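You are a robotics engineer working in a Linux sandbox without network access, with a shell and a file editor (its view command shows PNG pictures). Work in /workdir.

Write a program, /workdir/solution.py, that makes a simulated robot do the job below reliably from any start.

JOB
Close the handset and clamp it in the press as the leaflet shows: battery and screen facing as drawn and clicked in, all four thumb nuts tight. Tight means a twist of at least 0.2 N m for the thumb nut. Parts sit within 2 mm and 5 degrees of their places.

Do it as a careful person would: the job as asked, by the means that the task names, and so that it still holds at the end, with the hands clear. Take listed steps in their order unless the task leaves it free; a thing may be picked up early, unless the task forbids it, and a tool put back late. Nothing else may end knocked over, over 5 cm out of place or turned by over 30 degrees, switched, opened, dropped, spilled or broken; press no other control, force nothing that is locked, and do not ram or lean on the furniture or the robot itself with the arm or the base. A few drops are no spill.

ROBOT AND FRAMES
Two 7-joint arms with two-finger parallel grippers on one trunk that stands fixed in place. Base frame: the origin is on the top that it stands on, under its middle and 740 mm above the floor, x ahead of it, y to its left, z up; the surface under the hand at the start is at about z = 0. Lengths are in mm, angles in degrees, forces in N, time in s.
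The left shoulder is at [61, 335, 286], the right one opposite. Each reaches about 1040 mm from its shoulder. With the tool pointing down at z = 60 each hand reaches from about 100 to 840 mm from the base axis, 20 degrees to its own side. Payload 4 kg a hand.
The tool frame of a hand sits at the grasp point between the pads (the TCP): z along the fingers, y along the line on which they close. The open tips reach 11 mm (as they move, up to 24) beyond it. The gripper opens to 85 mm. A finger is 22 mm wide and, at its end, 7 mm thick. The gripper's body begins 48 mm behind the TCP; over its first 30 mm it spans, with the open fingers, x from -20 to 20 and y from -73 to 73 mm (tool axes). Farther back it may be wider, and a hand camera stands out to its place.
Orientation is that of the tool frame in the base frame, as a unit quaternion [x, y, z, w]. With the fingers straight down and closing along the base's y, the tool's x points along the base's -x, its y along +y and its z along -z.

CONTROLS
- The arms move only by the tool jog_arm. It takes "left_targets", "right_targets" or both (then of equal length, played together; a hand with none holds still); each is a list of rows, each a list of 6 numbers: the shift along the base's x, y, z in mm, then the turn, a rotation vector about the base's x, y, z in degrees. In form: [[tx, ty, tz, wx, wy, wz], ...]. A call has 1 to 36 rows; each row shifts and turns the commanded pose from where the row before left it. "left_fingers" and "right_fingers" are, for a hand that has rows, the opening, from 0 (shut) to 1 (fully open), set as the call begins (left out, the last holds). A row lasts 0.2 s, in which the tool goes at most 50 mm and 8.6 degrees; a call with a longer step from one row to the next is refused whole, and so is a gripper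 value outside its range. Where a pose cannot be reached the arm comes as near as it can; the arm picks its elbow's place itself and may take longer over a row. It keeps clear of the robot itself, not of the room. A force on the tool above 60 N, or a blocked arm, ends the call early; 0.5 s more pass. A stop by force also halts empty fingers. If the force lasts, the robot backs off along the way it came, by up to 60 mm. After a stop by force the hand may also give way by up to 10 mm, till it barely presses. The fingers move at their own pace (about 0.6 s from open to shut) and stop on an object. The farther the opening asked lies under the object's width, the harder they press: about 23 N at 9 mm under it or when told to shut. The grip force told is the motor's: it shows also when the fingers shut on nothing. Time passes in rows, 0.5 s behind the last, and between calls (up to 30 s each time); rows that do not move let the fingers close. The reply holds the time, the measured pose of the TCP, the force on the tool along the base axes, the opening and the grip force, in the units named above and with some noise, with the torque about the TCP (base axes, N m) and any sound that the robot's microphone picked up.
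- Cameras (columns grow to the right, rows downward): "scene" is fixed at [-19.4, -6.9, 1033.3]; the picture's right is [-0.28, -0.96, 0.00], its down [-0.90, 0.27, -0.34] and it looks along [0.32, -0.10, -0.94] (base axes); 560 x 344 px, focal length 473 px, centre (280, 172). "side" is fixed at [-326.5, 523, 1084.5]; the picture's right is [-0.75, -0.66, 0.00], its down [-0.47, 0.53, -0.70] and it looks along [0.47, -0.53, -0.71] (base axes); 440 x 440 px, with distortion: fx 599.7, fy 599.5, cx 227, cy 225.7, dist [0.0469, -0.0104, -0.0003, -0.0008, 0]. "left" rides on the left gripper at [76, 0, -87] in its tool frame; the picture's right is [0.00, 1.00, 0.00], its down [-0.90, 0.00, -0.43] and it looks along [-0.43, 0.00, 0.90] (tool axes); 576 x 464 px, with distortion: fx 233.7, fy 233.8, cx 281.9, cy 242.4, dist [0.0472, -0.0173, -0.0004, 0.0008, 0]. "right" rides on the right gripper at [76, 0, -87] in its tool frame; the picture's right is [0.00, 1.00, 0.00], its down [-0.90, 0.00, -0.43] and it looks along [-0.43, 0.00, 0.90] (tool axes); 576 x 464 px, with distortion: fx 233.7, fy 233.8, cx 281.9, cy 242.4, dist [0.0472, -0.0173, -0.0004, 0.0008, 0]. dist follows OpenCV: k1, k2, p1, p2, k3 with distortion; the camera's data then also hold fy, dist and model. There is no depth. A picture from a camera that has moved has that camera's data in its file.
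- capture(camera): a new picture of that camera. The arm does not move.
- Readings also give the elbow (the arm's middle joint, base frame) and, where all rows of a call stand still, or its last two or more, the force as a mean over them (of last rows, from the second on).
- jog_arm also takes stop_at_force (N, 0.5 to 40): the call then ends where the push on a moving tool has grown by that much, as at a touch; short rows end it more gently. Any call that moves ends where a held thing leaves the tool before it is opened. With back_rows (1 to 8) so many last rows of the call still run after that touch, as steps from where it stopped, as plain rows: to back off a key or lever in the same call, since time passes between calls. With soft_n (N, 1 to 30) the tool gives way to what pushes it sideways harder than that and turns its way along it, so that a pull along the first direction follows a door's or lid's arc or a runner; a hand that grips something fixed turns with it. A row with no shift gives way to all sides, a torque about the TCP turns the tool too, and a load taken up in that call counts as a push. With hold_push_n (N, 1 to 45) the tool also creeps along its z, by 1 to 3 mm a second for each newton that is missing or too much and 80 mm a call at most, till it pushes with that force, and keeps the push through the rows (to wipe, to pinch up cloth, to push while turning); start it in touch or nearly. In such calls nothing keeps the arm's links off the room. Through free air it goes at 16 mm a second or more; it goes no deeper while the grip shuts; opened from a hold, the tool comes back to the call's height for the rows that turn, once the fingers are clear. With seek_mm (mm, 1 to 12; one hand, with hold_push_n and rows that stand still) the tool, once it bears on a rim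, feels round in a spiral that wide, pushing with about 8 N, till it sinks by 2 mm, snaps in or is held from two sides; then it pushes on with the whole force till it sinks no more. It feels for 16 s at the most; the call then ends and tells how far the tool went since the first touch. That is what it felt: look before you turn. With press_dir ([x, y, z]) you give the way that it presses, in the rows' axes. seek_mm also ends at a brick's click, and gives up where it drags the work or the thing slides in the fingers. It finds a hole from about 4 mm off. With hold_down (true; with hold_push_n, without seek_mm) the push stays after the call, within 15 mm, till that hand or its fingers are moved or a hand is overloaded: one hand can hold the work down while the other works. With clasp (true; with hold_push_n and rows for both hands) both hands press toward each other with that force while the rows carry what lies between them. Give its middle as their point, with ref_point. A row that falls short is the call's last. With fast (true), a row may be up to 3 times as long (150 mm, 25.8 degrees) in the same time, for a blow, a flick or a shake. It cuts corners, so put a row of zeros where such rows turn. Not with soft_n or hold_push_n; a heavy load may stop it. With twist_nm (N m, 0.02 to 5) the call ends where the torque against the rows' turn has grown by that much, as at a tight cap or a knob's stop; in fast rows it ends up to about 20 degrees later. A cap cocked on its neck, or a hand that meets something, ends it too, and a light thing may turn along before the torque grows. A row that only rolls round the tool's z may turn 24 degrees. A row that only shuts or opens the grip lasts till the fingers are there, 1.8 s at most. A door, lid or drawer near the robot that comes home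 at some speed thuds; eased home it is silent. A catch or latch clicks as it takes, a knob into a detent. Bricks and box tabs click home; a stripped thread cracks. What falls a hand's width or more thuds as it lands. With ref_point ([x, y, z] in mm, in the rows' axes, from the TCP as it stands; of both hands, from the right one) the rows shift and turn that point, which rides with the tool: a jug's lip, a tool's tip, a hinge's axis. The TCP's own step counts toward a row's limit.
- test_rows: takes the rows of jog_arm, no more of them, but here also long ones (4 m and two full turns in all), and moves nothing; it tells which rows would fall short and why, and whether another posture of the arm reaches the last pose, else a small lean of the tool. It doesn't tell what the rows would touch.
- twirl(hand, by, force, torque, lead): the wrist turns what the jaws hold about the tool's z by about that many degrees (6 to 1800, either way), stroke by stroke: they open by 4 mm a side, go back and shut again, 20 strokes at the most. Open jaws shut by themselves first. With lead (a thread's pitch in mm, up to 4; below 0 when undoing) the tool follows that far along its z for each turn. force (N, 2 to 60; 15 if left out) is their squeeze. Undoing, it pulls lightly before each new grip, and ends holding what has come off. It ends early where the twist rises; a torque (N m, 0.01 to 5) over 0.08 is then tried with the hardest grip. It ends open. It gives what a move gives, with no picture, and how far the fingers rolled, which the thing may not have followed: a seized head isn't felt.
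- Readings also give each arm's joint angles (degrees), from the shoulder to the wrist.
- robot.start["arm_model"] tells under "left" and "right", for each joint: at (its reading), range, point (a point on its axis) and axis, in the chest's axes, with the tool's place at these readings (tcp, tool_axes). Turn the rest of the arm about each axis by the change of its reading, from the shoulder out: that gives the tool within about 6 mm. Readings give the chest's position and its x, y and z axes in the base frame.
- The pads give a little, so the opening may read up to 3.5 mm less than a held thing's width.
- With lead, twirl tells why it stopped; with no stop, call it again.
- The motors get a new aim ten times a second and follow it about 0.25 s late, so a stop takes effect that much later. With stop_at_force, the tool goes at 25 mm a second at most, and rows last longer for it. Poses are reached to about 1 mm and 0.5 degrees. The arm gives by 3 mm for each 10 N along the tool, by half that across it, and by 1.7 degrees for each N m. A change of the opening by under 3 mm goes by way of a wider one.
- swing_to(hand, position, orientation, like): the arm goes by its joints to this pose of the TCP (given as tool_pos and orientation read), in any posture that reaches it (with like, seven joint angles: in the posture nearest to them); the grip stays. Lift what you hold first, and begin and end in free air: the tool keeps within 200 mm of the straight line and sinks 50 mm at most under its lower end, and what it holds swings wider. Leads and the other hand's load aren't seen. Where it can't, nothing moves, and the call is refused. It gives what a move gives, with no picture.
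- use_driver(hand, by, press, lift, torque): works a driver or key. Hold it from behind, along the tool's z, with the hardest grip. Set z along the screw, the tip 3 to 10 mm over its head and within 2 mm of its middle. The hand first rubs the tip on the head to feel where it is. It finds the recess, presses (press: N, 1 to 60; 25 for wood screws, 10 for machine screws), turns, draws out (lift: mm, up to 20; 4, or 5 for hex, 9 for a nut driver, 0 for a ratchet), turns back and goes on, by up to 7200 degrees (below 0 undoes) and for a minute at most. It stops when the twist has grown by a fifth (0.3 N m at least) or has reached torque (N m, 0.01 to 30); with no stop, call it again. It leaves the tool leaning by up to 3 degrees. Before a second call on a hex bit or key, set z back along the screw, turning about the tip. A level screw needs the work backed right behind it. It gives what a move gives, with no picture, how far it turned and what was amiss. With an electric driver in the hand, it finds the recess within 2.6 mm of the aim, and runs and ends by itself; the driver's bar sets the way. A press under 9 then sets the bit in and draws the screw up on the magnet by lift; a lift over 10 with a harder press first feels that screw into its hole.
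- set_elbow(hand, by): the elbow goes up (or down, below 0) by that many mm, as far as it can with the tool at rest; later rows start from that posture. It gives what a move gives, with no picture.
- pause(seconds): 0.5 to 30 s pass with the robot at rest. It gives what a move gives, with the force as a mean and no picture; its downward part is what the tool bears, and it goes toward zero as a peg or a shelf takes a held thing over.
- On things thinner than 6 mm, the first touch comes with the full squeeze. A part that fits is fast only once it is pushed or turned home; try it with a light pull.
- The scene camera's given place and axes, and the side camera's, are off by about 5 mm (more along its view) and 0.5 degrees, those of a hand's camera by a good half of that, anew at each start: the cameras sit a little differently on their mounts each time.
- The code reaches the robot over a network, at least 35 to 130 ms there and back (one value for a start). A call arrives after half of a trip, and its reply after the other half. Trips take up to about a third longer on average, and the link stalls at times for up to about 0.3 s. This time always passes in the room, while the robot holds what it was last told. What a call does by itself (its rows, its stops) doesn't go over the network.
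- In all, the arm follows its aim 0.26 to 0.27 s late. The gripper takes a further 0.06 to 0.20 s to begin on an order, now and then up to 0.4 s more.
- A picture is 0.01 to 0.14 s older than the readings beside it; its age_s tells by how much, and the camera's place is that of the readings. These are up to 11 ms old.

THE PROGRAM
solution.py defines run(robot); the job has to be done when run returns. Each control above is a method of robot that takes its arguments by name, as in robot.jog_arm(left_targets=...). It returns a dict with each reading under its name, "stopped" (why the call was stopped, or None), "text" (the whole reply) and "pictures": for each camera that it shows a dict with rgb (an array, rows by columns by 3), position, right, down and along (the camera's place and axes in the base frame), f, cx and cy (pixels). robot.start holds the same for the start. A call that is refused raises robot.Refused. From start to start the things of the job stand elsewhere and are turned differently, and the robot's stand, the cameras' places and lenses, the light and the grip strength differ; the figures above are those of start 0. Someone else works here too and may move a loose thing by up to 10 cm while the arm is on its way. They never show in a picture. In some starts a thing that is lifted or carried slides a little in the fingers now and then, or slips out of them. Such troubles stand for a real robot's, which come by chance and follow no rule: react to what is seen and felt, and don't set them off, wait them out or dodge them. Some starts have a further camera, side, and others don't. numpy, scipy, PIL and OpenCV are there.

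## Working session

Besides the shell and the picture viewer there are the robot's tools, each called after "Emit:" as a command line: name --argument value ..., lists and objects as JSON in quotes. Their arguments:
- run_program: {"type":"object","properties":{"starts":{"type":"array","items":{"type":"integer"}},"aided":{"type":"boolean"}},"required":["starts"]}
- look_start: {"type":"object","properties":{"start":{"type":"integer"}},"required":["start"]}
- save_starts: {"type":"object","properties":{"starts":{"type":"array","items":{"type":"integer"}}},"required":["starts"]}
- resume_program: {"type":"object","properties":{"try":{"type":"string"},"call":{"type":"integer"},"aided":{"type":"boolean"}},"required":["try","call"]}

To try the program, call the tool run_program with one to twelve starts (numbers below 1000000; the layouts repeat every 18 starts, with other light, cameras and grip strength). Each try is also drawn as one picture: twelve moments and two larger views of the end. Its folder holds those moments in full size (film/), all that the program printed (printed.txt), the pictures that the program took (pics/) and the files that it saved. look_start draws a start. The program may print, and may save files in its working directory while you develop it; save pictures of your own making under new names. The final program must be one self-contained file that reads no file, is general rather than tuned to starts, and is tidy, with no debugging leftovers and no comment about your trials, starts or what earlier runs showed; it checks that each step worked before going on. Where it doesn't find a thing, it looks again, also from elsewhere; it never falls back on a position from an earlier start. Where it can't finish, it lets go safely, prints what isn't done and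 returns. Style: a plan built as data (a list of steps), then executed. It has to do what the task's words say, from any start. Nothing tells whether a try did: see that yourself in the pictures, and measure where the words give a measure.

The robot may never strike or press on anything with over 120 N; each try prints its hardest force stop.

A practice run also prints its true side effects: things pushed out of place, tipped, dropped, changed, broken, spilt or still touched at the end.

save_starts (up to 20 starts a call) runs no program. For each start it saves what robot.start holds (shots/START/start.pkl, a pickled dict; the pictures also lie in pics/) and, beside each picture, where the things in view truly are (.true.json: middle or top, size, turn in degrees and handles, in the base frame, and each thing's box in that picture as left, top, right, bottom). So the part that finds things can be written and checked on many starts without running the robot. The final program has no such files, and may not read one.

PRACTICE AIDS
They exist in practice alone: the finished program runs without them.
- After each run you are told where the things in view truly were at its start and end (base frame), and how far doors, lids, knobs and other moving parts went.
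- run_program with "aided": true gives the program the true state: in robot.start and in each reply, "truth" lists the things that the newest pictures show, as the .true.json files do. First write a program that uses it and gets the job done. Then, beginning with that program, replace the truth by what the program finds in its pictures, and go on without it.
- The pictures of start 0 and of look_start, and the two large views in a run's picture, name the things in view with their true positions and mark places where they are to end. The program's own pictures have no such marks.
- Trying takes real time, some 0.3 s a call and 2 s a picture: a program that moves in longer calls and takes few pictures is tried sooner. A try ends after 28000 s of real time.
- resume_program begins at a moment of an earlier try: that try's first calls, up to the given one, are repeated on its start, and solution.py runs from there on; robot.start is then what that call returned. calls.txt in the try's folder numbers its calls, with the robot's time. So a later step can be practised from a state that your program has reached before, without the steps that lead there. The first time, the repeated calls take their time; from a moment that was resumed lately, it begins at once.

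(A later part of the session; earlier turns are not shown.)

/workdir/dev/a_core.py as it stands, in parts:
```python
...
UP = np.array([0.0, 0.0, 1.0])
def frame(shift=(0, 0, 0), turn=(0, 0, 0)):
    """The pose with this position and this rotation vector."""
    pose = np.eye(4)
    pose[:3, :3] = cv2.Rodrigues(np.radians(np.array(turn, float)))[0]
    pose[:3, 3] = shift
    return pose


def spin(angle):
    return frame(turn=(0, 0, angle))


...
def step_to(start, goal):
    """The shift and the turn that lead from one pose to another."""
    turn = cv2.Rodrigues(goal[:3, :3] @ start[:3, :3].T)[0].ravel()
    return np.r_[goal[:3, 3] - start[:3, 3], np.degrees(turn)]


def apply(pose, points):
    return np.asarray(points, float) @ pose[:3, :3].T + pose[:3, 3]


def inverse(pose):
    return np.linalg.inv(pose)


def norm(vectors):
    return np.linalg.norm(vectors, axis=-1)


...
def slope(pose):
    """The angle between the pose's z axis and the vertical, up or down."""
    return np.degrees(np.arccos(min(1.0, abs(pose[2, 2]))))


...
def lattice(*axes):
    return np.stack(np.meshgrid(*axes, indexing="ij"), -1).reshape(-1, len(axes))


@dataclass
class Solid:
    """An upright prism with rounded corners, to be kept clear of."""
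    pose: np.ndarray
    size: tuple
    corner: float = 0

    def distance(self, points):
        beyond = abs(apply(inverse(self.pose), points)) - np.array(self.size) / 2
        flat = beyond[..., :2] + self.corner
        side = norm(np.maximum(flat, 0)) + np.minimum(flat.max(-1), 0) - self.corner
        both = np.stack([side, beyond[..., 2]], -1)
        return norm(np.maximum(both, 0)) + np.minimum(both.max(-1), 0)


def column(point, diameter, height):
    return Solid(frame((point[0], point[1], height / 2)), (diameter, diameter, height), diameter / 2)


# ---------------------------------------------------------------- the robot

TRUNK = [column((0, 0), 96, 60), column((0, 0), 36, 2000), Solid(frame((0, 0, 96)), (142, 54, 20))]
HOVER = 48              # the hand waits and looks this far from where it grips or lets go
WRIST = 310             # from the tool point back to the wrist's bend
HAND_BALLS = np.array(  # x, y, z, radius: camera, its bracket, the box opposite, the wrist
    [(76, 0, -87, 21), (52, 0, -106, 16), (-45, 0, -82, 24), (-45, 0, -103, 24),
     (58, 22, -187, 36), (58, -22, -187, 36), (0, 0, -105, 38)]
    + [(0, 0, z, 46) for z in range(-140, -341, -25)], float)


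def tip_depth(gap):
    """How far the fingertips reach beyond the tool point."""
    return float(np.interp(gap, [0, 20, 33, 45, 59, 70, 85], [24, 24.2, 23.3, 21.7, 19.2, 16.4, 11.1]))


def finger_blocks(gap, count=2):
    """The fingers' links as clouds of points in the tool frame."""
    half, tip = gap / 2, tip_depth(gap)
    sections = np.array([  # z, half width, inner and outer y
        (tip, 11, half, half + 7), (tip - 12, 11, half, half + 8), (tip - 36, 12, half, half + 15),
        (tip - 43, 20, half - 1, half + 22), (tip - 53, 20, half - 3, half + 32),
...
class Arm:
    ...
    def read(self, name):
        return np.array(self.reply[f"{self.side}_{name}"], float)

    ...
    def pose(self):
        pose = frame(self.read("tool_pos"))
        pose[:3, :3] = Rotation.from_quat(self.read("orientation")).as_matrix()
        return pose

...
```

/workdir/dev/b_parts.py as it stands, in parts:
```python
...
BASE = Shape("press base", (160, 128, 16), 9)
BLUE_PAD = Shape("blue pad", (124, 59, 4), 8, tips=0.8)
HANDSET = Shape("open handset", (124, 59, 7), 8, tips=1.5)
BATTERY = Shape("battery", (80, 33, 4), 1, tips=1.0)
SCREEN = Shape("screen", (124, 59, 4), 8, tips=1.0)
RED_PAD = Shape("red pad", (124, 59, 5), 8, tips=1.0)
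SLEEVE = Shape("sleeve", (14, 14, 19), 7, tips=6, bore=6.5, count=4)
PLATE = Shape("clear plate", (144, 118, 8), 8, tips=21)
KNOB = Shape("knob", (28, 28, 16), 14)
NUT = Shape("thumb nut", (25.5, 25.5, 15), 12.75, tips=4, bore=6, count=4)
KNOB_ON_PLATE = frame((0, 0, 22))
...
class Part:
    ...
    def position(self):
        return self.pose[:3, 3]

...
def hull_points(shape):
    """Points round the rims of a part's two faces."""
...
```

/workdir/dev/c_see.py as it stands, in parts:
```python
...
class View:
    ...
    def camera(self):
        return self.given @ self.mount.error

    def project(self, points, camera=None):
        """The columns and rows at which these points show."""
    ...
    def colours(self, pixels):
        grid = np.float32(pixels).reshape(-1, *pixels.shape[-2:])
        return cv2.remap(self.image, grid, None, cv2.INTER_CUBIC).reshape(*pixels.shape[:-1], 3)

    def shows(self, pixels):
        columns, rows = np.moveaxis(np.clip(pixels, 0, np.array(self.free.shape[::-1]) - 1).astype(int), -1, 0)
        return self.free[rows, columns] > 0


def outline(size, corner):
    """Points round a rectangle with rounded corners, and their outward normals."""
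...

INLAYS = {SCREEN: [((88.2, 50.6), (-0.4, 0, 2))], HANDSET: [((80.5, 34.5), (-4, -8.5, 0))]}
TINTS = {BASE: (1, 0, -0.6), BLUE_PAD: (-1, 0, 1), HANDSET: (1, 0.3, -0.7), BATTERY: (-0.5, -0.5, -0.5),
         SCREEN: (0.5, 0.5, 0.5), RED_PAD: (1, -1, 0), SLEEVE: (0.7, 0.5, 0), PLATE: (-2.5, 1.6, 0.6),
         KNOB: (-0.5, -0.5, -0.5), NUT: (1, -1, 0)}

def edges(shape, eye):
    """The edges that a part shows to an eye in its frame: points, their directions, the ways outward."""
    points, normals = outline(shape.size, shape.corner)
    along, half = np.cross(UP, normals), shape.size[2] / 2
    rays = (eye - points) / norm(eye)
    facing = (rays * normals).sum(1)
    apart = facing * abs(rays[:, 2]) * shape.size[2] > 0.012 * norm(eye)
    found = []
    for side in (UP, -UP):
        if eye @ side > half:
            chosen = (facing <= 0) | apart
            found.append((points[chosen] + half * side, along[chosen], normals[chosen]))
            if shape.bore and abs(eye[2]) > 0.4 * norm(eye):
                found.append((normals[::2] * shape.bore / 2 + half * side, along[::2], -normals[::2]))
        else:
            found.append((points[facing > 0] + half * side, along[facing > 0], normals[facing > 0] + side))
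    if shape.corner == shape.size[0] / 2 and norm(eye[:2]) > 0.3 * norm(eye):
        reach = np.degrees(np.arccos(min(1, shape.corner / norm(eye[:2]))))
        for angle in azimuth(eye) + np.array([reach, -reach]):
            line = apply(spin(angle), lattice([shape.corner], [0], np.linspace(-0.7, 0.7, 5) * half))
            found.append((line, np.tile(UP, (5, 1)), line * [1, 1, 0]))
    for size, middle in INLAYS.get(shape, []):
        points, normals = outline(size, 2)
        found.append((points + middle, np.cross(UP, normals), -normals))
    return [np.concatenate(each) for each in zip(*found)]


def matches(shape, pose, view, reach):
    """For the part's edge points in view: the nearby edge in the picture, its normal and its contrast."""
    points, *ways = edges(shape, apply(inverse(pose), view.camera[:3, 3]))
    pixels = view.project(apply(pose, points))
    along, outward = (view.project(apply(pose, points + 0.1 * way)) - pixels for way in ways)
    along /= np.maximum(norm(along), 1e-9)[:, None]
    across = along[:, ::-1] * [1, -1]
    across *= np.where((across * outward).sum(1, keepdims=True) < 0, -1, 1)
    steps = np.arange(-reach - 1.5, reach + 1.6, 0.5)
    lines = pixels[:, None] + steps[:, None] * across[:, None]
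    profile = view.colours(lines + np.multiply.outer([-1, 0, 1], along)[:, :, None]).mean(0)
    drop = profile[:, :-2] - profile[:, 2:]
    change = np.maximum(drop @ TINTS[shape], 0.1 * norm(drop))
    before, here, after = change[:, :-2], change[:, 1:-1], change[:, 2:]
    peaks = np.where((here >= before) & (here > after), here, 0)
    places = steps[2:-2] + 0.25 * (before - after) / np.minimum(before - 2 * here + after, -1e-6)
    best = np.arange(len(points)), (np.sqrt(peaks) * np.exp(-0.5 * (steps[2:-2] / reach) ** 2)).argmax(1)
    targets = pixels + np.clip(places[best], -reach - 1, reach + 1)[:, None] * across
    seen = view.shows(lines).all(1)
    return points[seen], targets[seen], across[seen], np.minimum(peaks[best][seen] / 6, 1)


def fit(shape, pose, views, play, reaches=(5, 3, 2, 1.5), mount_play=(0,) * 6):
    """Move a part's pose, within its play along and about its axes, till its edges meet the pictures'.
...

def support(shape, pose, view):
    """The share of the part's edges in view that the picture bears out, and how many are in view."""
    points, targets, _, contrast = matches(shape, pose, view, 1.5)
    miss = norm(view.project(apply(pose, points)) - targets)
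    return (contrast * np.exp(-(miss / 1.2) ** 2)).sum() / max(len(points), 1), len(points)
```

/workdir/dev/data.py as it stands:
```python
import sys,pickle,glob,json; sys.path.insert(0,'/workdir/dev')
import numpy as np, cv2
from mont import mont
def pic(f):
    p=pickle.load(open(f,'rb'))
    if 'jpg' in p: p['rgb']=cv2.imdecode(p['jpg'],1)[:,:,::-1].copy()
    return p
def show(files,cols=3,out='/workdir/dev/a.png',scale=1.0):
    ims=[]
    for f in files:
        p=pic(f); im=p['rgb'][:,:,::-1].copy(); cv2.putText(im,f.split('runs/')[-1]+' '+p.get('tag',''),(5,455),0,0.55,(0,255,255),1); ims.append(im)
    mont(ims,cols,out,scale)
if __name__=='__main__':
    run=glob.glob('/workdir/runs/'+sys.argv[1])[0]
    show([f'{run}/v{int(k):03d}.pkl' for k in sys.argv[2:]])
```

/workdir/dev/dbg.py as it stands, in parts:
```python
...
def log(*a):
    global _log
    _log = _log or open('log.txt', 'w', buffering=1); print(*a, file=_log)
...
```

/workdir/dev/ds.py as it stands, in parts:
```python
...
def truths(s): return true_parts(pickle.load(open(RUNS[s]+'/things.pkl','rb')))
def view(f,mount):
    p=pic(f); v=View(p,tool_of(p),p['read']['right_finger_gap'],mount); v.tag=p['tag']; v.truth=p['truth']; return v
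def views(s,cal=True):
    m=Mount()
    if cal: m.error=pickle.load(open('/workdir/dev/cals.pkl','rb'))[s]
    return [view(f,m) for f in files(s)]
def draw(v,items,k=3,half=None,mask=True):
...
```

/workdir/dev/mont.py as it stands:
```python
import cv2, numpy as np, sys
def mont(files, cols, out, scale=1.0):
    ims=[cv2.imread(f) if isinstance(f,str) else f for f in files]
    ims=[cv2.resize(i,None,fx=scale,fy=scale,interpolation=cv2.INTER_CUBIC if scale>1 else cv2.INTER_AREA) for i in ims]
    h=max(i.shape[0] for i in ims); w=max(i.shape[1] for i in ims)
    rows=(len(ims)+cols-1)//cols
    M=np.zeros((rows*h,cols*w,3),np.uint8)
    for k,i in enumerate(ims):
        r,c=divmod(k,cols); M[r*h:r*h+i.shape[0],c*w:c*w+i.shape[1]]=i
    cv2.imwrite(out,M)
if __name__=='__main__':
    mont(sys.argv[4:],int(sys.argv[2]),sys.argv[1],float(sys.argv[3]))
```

```bash
cd /workdir/dev; python - <<'E'
s=open('c_see.py').read()
a=s.index('INLAYS = '); b=s.index('def edges(')
s=s[:a]+'''@dataclass
class Looks:
    """What a part looks like."""
    tint: tuple             # the mix of red, green and blue in which it outshines what lies round it
    patches: list           # (colour, points)
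    inlays: tuple = ()      # (size, middle, 1 if it outshines the rest, else -1)


def ring(radius, height):
    return outline((2 * radius,) * 2, radius)[0][::3] + height * UP if radius > 2 else lattice((-0.6, 0.6), (-0.6, 0.6), [height])


BLACK, WHITE, GREY = (43, 37, 31), (183, 165, 137), (110, 98, 83)
LOOKS = {
    BASE: Looks((1, 0, -0.6), [(GREY, lattice((-74, -30, 0, 30, 74), (-57, 0, 57), [8])),
                               ((33, 29, 24), lattice((-65, 65), (-27, 27), [24])),
                               ((33, 29, 24), lattice((-59, 59), (-32.5, 32.5), [24]))]),
    BLUE_PAD: Looks((-1, 0, 1), [((46, 86, 124), lattice((-55, -20, 20, 55), (-24, 0, 24), [2]))]),
    RED_PAD: Looks((1, -1, 0), [((138, 45, 26), lattice((-55, -20, 20, 55), (-24, 0, 24), [2.5]))]),
    HANDSET: Looks((1, 0.3, -0.7), [(BLACK, lattice((-35, -5, 25), (-18, 0), [0])),
                                    ((126, 111, 91), lattice((-26, 1, 29), [18.5], [0])),
                                    ((132, 70, 21), lattice([53], (0, 6, 12), [0])),
                                    ((104, 78, 50), lattice([43], (-20, -8, 4), [-1]))]),
    BATTERY: Looks((0.3, 0, -1), [(BLACK, lattice((-36, -14, -2, 26), (-11, 0, 11), [2])),
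                                  ((165, 108, 20), lattice([36], (-11, 0, 11), [2])),
                                  (WHITE, lattice([-26], (-10, 0, 10), [2]))],
                   [((10, 25), (-26.3, 0, 2), -1)]),
    SCREEN: Looks((0.5, 0.5, 0.5), [(BLACK, lattice((-38, 0, 38), (-19, 0, 19), [2])),
                                    (WHITE, lattice((-49, 49, 58), (-10, 10), [2])),
                                    (WHITE, lattice([53.3], (-15, 15), [2])),
                                    (GREY, lattice([-53.3], (-15, 15), [2]))],
                  [((88.8, 50.4), (0, 0, 2), -1)]),
    SLEEVE: Looks((0.7, 0.5, 0), [(WHITE, ring(5.2, 9.5)), ((35, 28, 17), ring(0.7, 9.5))]),
    NUT: Looks((1, -1, 0), [((157, 29, 20), ring(8, 7.5)), ((45, 3, 2), ring(0.7, 7.5))]),
    KNOB: Looks((-0.5, -0.5, -0.5), [(BLACK, np.r_[ring(5, 8), ring(11, 8)]), ((125, 116, 95), ring(40, -18))]),
    PLATE: Looks((-2.5, 1.6, 0.6), [(BLACK, ring(9, 30))]),
}


'''+s[b:]
s=s.replace('''    for size, middle in INLAYS.get(shape, []):
        points, normals = outline(size, 2)
        found.append((points + middle, np.cross(UP, normals), -normals))''','''    for size, middle, sign in LOOKS[shape].inlays:
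        points, normals = outline(size, 1)
        found.append((points + middle, np.cross(UP, normals), sign * normals))''')
s=s.replace('drop @ TINTS[shape]','drop @ LOOKS[shape].tint')
a=s.index('def support(')
s=s[:a]+'''def support(shape, pose, view):
    """The share of the part's edges that the picture bears out; zero if most of them are hidden."""
    points, targets, _, contrast = matches(shape, pose, view, 1.5)
    if len(points) < 0.6 * len(edges(shape, apply(inverse(pose), view.camera[:3, 3]))[0]):
        return 0.0
    return np.mean(contrast * np.exp(-(norm(view.project(apply(pose, points)) - targets) / 1.2) ** 2))


def likeness(shape, pose, view):
    """How well the picture's colours agree with the part's, from 0 to 1, however bright the light."""
    eye = apply(inverse(pose), view.camera[:3, 3])
    openness = np.clip(eye[2] / norm(eye) / 0.6, -1, 1) if shape.bore else 1
    patches = []
    for colour, points in LOOKS[shape].patches[:None if abs(openness) == 1 else 1]:
        pixels = view.project(apply(pose, points * [1, 1, openness]))
        if view.shows(pixels).any():
            wanted = np.log(np.add(colour, 15))
            errors = np.log(np.maximum(view.colours(pixels[view.shows(pixels)]), 0) + 15) - wanted
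            patches.append((errors.mean(1), errors.std(1) / (0.09 + 0.35 * wanted.std())))
    if not patches:
        return 0.0
    gain = np.clip(np.median([np.median(light) for light, _ in patches]), -0.45, 0.45)
    scores = [np.exp(-((light - gain) / 0.6) ** 2 - hue ** 2).mean() for light, hue in patches]
    return np.sqrt(np.mean(scores) * min(scores))


def proposals(shape, rest, view, count):
    """The poses, turned and shifted from a way of resting, at which a part's outline fits best."""
    cell, eye = min(3, shape.size[1] / 13), view.camera[:3, 3]
    span = np.arange(-1.1 * eye[2], 1.1 * eye[2], cell)
    top = apply(rest, hull_points(shape))[:, 2].max()
    ground = lattice(eye[0] + span, eye[1] + span, [top]).reshape(len(span), len(span), 3)
    pixels = view.project(ground)
    slopes = np.stack(np.gradient(cv2.GaussianBlur(view.colours(pixels) @ np.float32(LOOKS[shape].tint), (0, 0), 0.8)))
    slopes *= view.shows(pixels) / (np.hypot(*slopes) + 4)
    points, _, outward = edges(shape, apply(inverse(rest), 1e4 * UP))
    yaws = range(0, 360, 6) if shape.corner < shape.size[0] / 2 else range(0, 180, 20) if slope(rest) > 45 else [0]
    middle, scores = int(norm(shape.size) / 2 / cell) + 1, []
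    for yaw in yaws:
        turn = (spin(yaw) @ rest)[:2, :3]
        kernels = np.zeros((2 * middle + 1, 2 * middle + 1, 2), np.float32)
        np.add.at(kernels, tuple(np.rint(turn @ points.T / cell).astype(int) + middle), -outward @ turn.T)
        scores.append(sum(cv2.filter2D(slopes[k], -1, kernels[..., k].copy()) for k in (0, 1)))
    best = np.max(scores, 0)
    peaks = np.argwhere((best == cv2.dilate(best, np.ones((7, 7)))) & (best > 0.15 * len(points)))
    peaks = sorted(map(tuple, peaks), key=lambda peak: -best[peak])[:count]
    return [frame(ground[peak] * [1, 1, 0]) @ spin(yaws[np.argmax([score[peak] for score in scores])]) @ rest
            for peak in peaks]
'''
open('c_see.py','w').write(s)
E
cat > p6.py <<'E'
from ds import *
REST={BASE:0,BLUE_PAD:14,HANDSET:14,BATTERY:14,SCREEN:14,RED_PAD:14,KNOB:23,SLEEVE:2.5,NUT:2.5}
st={}; tm={}
for s in range(18):
    V=views(s)[:6]; P=truths(s); P+=[Part(KNOB,p.pose@KNOB_ON_PLATE) for p in P if p.shape is PLATE]
    for sh,z in REST.items():
        T=[p for p in P if p.shape is sh]; best=[[] for _ in T]; false=[]
        for v in V:
            t=time.time(); pr=proposals(sh,frame((0,0,z+sh.size[2]/2)),v,12 if sh.bore else 4); tm[sh.name]=tm.get(sh.name,0)+time.time()-t
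            for r,q in enumerate(pr):
                q=fit(sh,q,[v],(5,5,0,0,0,5),(4,2,1.5))
                if sh.corner<sh.size[0]/2: q=max((q,q@spin(180)),key=lambda q:likeness(sh,q,v))
                sc=support(sh,q,v),likeness(sh,q,v); d=[norm((p.position-q[:3,3])[:2]) for p in T]
                if min(d)<6: best[np.argmin(d)].append((sc[0]*sc[1],*sc,r))
                else: false.append((sc[0]*sc[1],*sc,*q[:2,3]))
        st.setdefault(sh.name,[]).append((s,[(len(b),*(max(b) if b else (0,0,0,0))) for b in best],max(false) if false else (0,)*5))
for n,L in st.items():
    print(n,'%.2fs per start'%(tm[n]/18))
    A=sorted([(b[1],s,b) for s,bs,_ in L for b in bs])[:4]; print('   worst true',[(s,np.array(b).round(2).tolist()) for _,s,b in A])
    A=sorted([(f,s) for s,_,f in L])[::-1][:4]; print('   best false',[(s,np.array(f).round(2).tolist()) for f,s in A])
E
time python p6.py
```

```text
press base 1.52s per start
   worst true [(5, [4.0, 0.83, 0.96, 0.86, 1.0]), (17, [4.0, 0.87, 0.98, 0.88, 0.0]), (0, [4.0, 0.87, 0.99, 0.88, 0.0]), (11, [3.0, 0.88, 0.98, 0.89, 0.0])]
   best false [(7, [0.37, 0.67, 0.55, 259.1, -234.47]), (8, [0.36, 0.66, 0.55, 257.3, 216.37]), (13, [0.35, 0.69, 0.52, 278.71, -38.5]), (9, [0.34, 0.74, 0.46, 278.64, -38.8])]
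blue pad 2.84s per start
   worst true [(4, [4.0, 0.91, 0.96, 0.95, 0.0]), (1, [4.0, 0.93, 0.96, 0.96, 0.0]), (16, [5.0, 0.93, 0.95, 0.98, 0.0]), (11, [4.0, 0.94, 0.97, 0.97, 0.0])]
   best false [(12, [0.5, 0.68, 0.74, 253.48, 81.47]), (16, [0.5, 0.68, 0.73, 257.39, -262.36]), (10, [0.5, 0.67, 0.74, 303.27, 65.93]), (15, [0.49, 0.66, 0.74, 223.87, -78.76])]
open handset 2.82s per start
   worst true [(0, [0, 0, 0, 0, 0]), (2, [0, 0, 0, 0, 0]), (3, [0, 0, 0, 0, 0]), (8, [0, 0, 0, 0, 0])]
   best false [(4, [0.37, 0.73, 0.51, 393.65, 32.2]), (5, [0.31, 0.73, 0.42, 381.29, 72.84]), (15, [0.27, 0.7, 0.38, 346.48, -76.42]), (13, [0.26, 0.53, 0.49, 242.0, -332.29])]
battery 3.04s per start
   worst true [(17, [2.0, 0.62, 0.78, 0.8, 0.0]), (0, [2.0, 0.66, 0.79, 0.84, 0.0]), (7, [1.0, 0.67, 0.77, 0.87, 0.0]), (14, [2.0, 0.69, 0.85, 0.81, 0.0])]
   best false [(8, [0.16, 0.4, 0.4, 227.89, 135.51]), (1, [0.16, 0.38, 0.41, 307.11, -4.93]), (10, [0.13, 0.33, 0.4, 256.34, 108.11]), (7, [0.13, 0.44, 0.29, 336.98, -100.55])]
screen 2.86s per start
   worst true [(9, [4.0, 0.72, 0.97, 0.74, 0.0]), (4, [4.0, 0.72, 0.96, 0.76, 0.0]), (11, [4.0, 0.77, 0.98, 0.79, 0.0]), (17, [4.0, 0.78, 0.94, 0.84, 0.0])]
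   best false [(9, [0.35, 0.68, 0.52, 222.69, 157.4]), (5, [0.33, 0.66, 0.5, 246.46, 160.64]), (15, [0.32, 0.67, 0.48, 320.46, -78.76]), (6, [0.32, 0.44, 0.74, 229.26, 87.92])]
red pad 2.82s per start
   worst true [(15, [3.0, 0.91, 0.91, 0.99, 0.0]), (5, [3.0, 0.96, 0.98, 0.98, 0.0]), (11, [3.0, 0.96, 0.99, 0.97, 0.0]), (7, [3.0, 0.97, 0.98, 0.99, 0.0])]
   best false [(3, [0.52, 0.69, 0.76, 415.56, 105.12]), (14, [0.48, 0.64, 0.74, 380.73, 112.59]), (13, [0.47, 0.65, 0.72, 336.3, 154.75]), (9, [0.47, 0.65, 0.72, 310.01, 159.81])]
knob 0.12s per start
   worst true [(17, [1.0, 0.6, 0.68, 0.89, 0.0]), (1, [2.0, 0.68, 0.69, 0.98, 0.0]), (0, [2.0, 0.69, 0.71, 0.97, 0.0]), (15, [2.0, 0.74, 0.81, 0.92, 0.0])]
   best false [(13, [0.46, 0.53, 0.87, 357.1, -331.27]), (16, [0.42, 0.52, 0.81, 213.82, -175.52]), (1, [0.4, 0.57, 0.7, 366.84, -311.32]), (0, [0.38, 0.45, 0.85, 397.72, -287.83])]
sleeve 0.43s per start
   worst true [(0, [0, 0, 0, 0, 0]), (12, [3.0, 0.07, 0.5, 0.14, 3.0]), (14, [5.0, 0.12, 0.88, 0.14, 2.0]), (9, [1.0, 0.15, 0.75, 0.2, 1.0])]
   best false [(14, [0.67, 0.74, 0.91, -60.71, -278.56]), (9, [0.63, 0.71, 0.89, -37.76, -305.88]), (8, [0.63, 0.71, 0.89, -63.47, -278.18]), (3, [0.63, 0.75, 0.84, -64.38, -279.72])]
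thumb nut 0.14s per start
   worst true [(17, [5.0, 0.29, 0.64, 0.46, 2.0]), (5, [1.0, 0.29, 0.68, 0.43, 2.0]), (11, [5.0, 0.31, 0.57, 0.55, 0.0]), (0, [5.0, 0.36, 0.69, 0.52, 1.0])]
   best false [(1, [0.24, 0.35, 0.68, 337.71, 233.21]), (11, [0.23, 0.33, 0.69, 341.84, 284.63]), (14, [0.22, 0.32, 0.66, 388.38, 359.16]), (16, [0.21, 0.37, 0.57, 340.17, -17.59])]
real	5m34.116s
user	5m33.018s
sys	0m0.699s
```

```bash
cd /workdir/dev; cat > p7.py <<'E'
from ds import *
ims=[]
rows=[]
for s in range(18):
    V=views(s)[:9]; P=truths(s)
    for p in P:
        if not p.shape.bore or p.tilt>3: continue
        U=[v for v in V if norm(v.camera[:2,3]-p.position[:2])<1.2*v.camera[2,3] and support(p.shape,p.pose,v)>0]
        q=fit(p.shape,p.pose,U,(3,3,3,0,0,0),(3,2,1.5))
        sc=[(support(p.shape,q,v),likeness(p.shape,q,v)) for v in U]
        rows.append((max(a*b for a,b in sc),s,p.shape.name,p.position,step_to(p.pose,q)[:3],sc,[draw(v,[(p.shape,q)],8,110,False) for v in U]))
for nm in ('sleeve','thumb nut'):
    R=sorted([r for r in rows if r[2]==nm],key=lambda r:r[0]); E=np.array([r[4] for r in R]); print(nm,np.median(E,0),np.percentile(abs(E),[50,90,100],axis=0))
    for r in R[:4]:
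        print(r[:5],np.array(r[5]).T.round(2).tolist()); ims+=(r[6]+[r[6][0]*0]*8)[:8]
mont(ims,8,'a.png')
E
python p7.py
```

```text
sleeve [0.03 0.   0.86] [[0.44 0.45 0.86]
 [0.9  1.07 1.38]
 [1.24 2.28 1.98]]
(np.float64(0.1295285605738404), 14, 'sleeve', array([ 106. , -206. ,    9.5]), array([-0.05,  0.16,  1.13])) [[0.81, 0.89, 0.81], [0.11, 0.15, 0.13]]
(np.float64(0.16199065881319089), 1, 'sleeve', array([   3. , -433. ,    9.5]), array([ 0.23,  0.09, -0.06])) [[0.72], [0.22]]
(np.float64(0.1970085906682441), 14, 'sleeve', array([  98. , -138. ,    9.5]), array([-0.43,  0.73,  1.22])) [[0.71, 0.77, 0.75, 0.79], [0.25, 0.18, 0.07, 0.25]]
(np.float64(0.2520593954011663), 8, 'sleeve', array([ 108. , -198. ,    9.5]), array([-0.14, -0.02,  0.37])) [[0.74, 0.87], [0.31, 0.29]]
thumb nut [ 0.05 -0.1   0.2 ] [[0.36 0.44 0.4 ]
 [0.95 1.19 0.95]
 [1.57 2.43 1.45]]
(np.float64(0.30539036879251946), 5, 'thumb nut', array([  21. , -216. ,    7.5]), array([ 0.  ,  0.53, -0.03])) [[0.72, 0.71], [0.38, 0.43]]
(np.float64(0.33044299822919104), 15, 'thumb nut', array([ 215. , -334. ,   12.5]), array([-0.53,  0.44, -0.69])) [[0.6, 0.57, 0.68, 0.66, 0.6], [0.55, 0.58, 0.29, 0.47, 0.49]]
(np.float64(0.34002788255259264), 1, 'thumb nut', array([ 119. , -200. ,    7.5]), array([ 0.29, -0.68, -0.21])) [[0.65, 0.65, 0.69, 0.31, 0.68, 0.65], [0.5, 0.39, 0.39, 0.44, 0.25, 0.52]]
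(np.float64(0.3448658783796394), 0, 'thumb nut', array([ 106. , -137. ,    7.5]), array([0.86, 0.83, 1.13])) [[0.69, 0.72, 0.57, 0.68], [0.49, 0.48, 0.49, 0.47]]
```

View /workdir/dev/a.png

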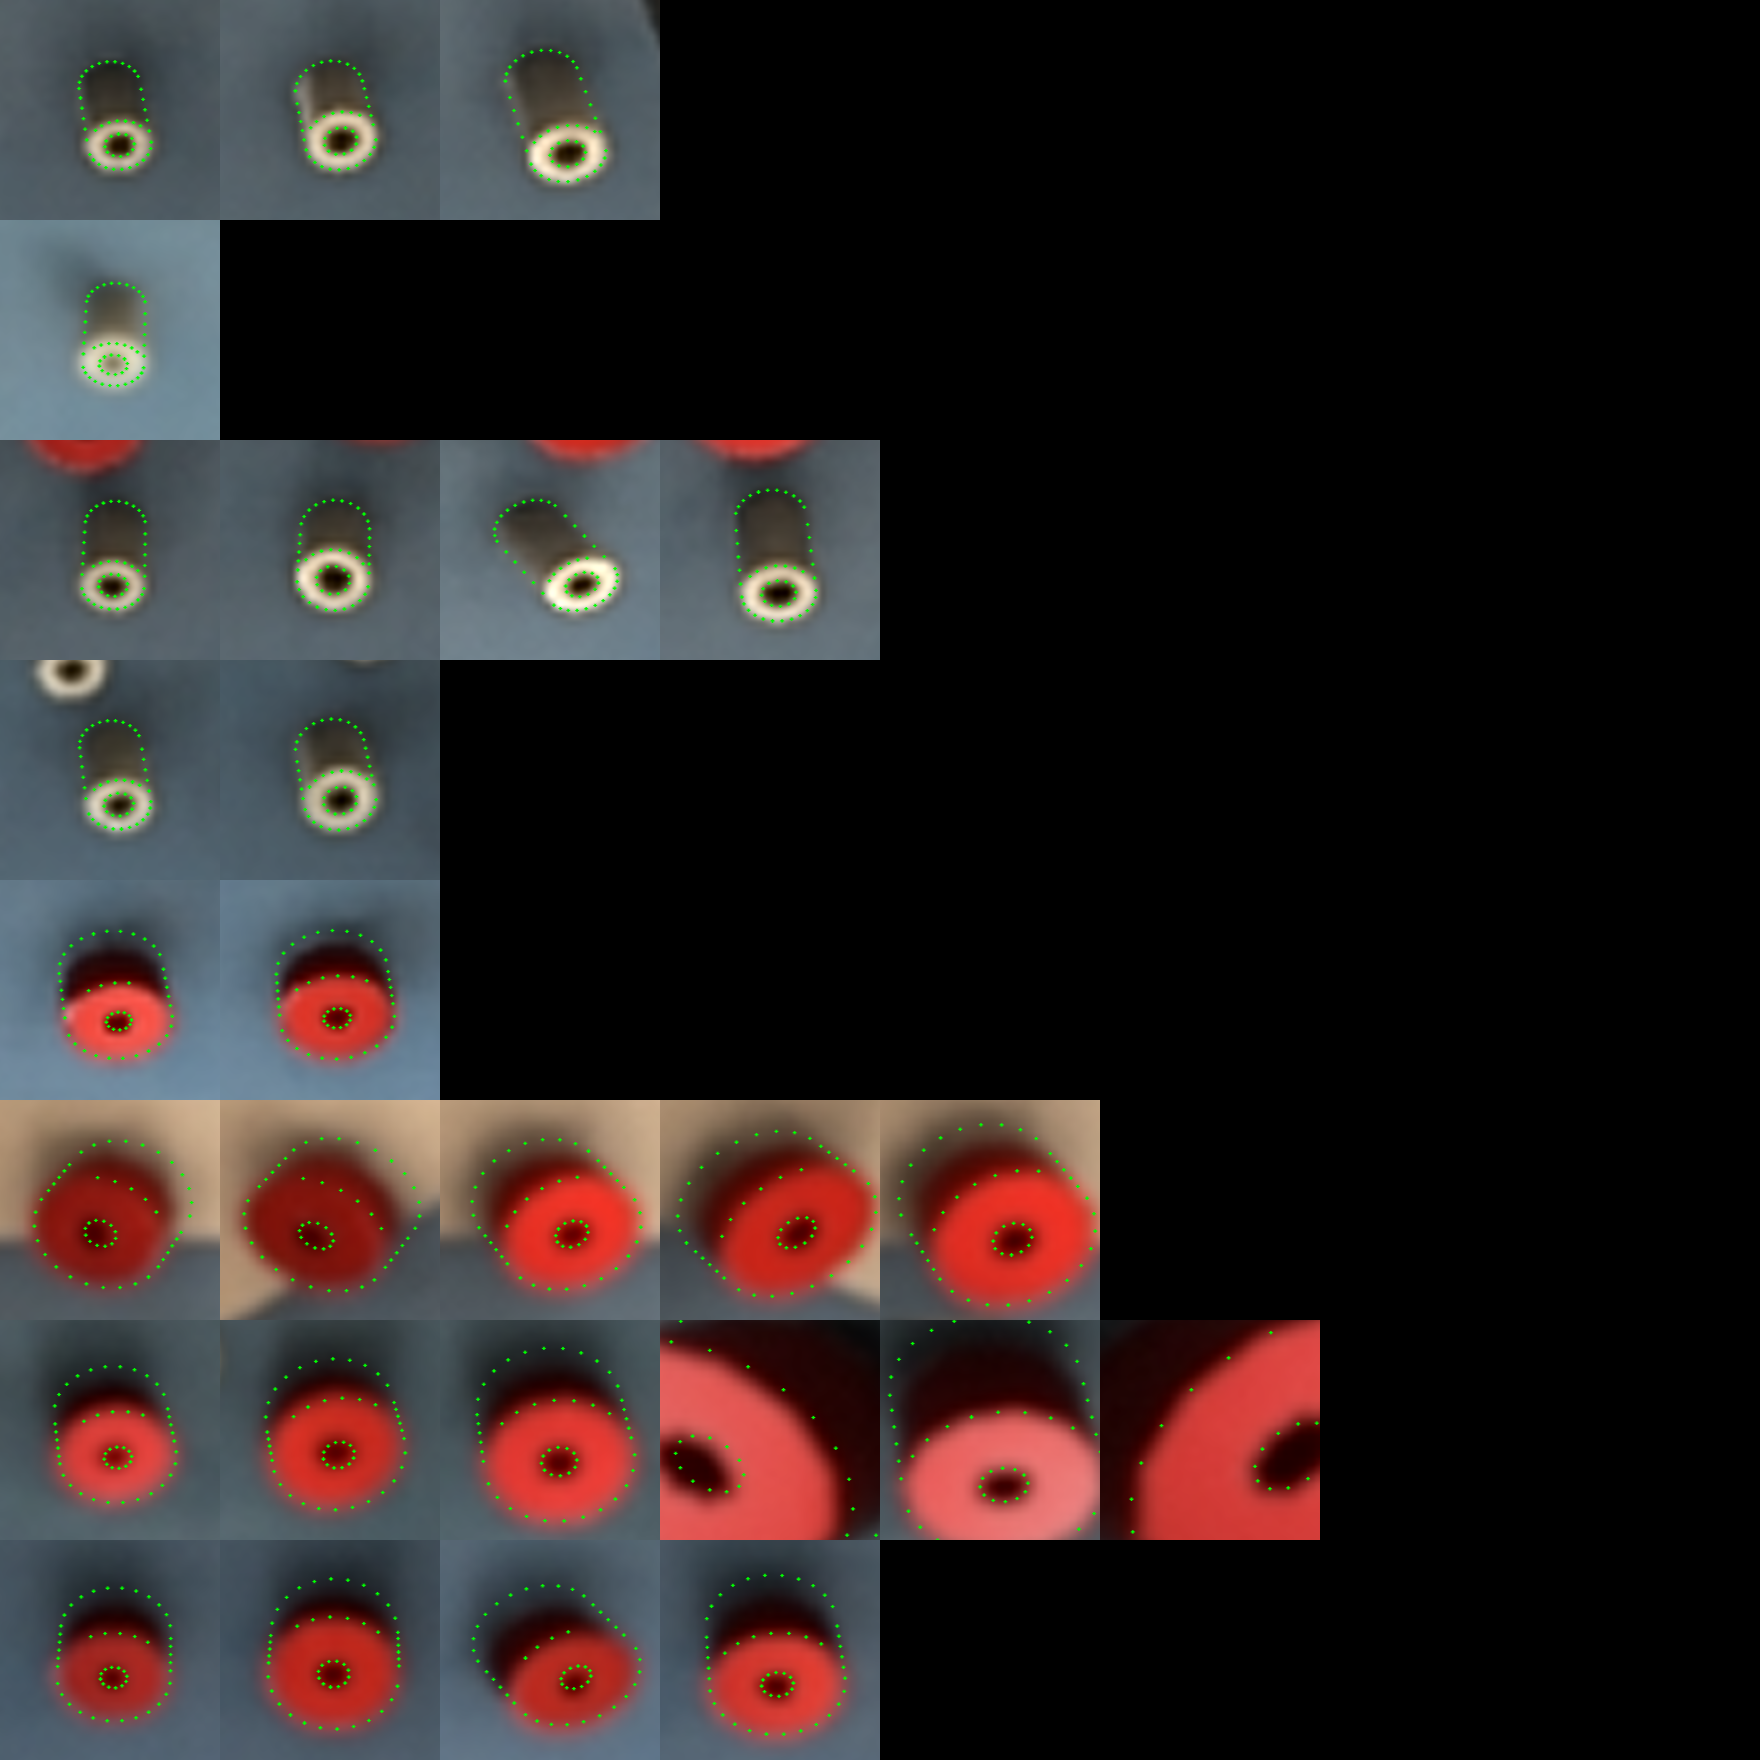

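```bash
cd /workdir/dev; cat > p8.py <<'E'
from ds import *
rows=[];T=[]
for s in range(18):
    V=views(s); P=truths(s)
    for p in P:
        if p.shape is not NUT: continue
        for v in V:
            d=v.camera[:3,3]-p.position; u=v.project(p.position)
            if v.shows(u[None]+lattice((-15,15),(-15,15))).all() and 20<u[1]<300:
                if p.tilt<3 and norm(d)<170: rows.append((d[2]/norm(d),s,v,p))
                elif p.tilt>=3: T.append((norm(d),s,v,p))
def crop(v,p,k=6,h=160):
    im=cv2.resize(np.uint8(255*(v.image[:,:,::-1]/255)**0.6),None,fx=k,fy=k,interpolation=cv2.INTER_CUBIC)
    c=np.clip((v.project(p.position)*k).astype(int),h,np.array(im.shape[1::-1])-h); return im[c[1]-h:c[1]+h,c[0]-h:c[0]+h].copy()
rows.sort(key=lambda r:r[0]); ims=[crop(r[2],r[3]) for r in rows[:12]]; print([(round(r[0],2),r[1]) for r in rows[:12]])
for s in (1,3,11,17):
    ims+=[crop(r[2],r[3]) for r in sorted([t for t in T if t[1]==s],key=lambda r:r[0])[:3]]
mont(ims,6,'a.png')
E
python p8.py
```

```text
[(np.float64(0.35), 0), (np.float64(0.6), 5), (np.float64(0.68), 1), (np.float64(0.69), 16), (np.float64(0.7), 6), (np.float64(0.78), 11), (np.float64(0.79), 13), (np.float64(0.81), 14), (np.float64(0.82), 6), (np.float64(0.85), 6), (np.float64(0.85), 17), (np.float64(0.86), 14)]
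```

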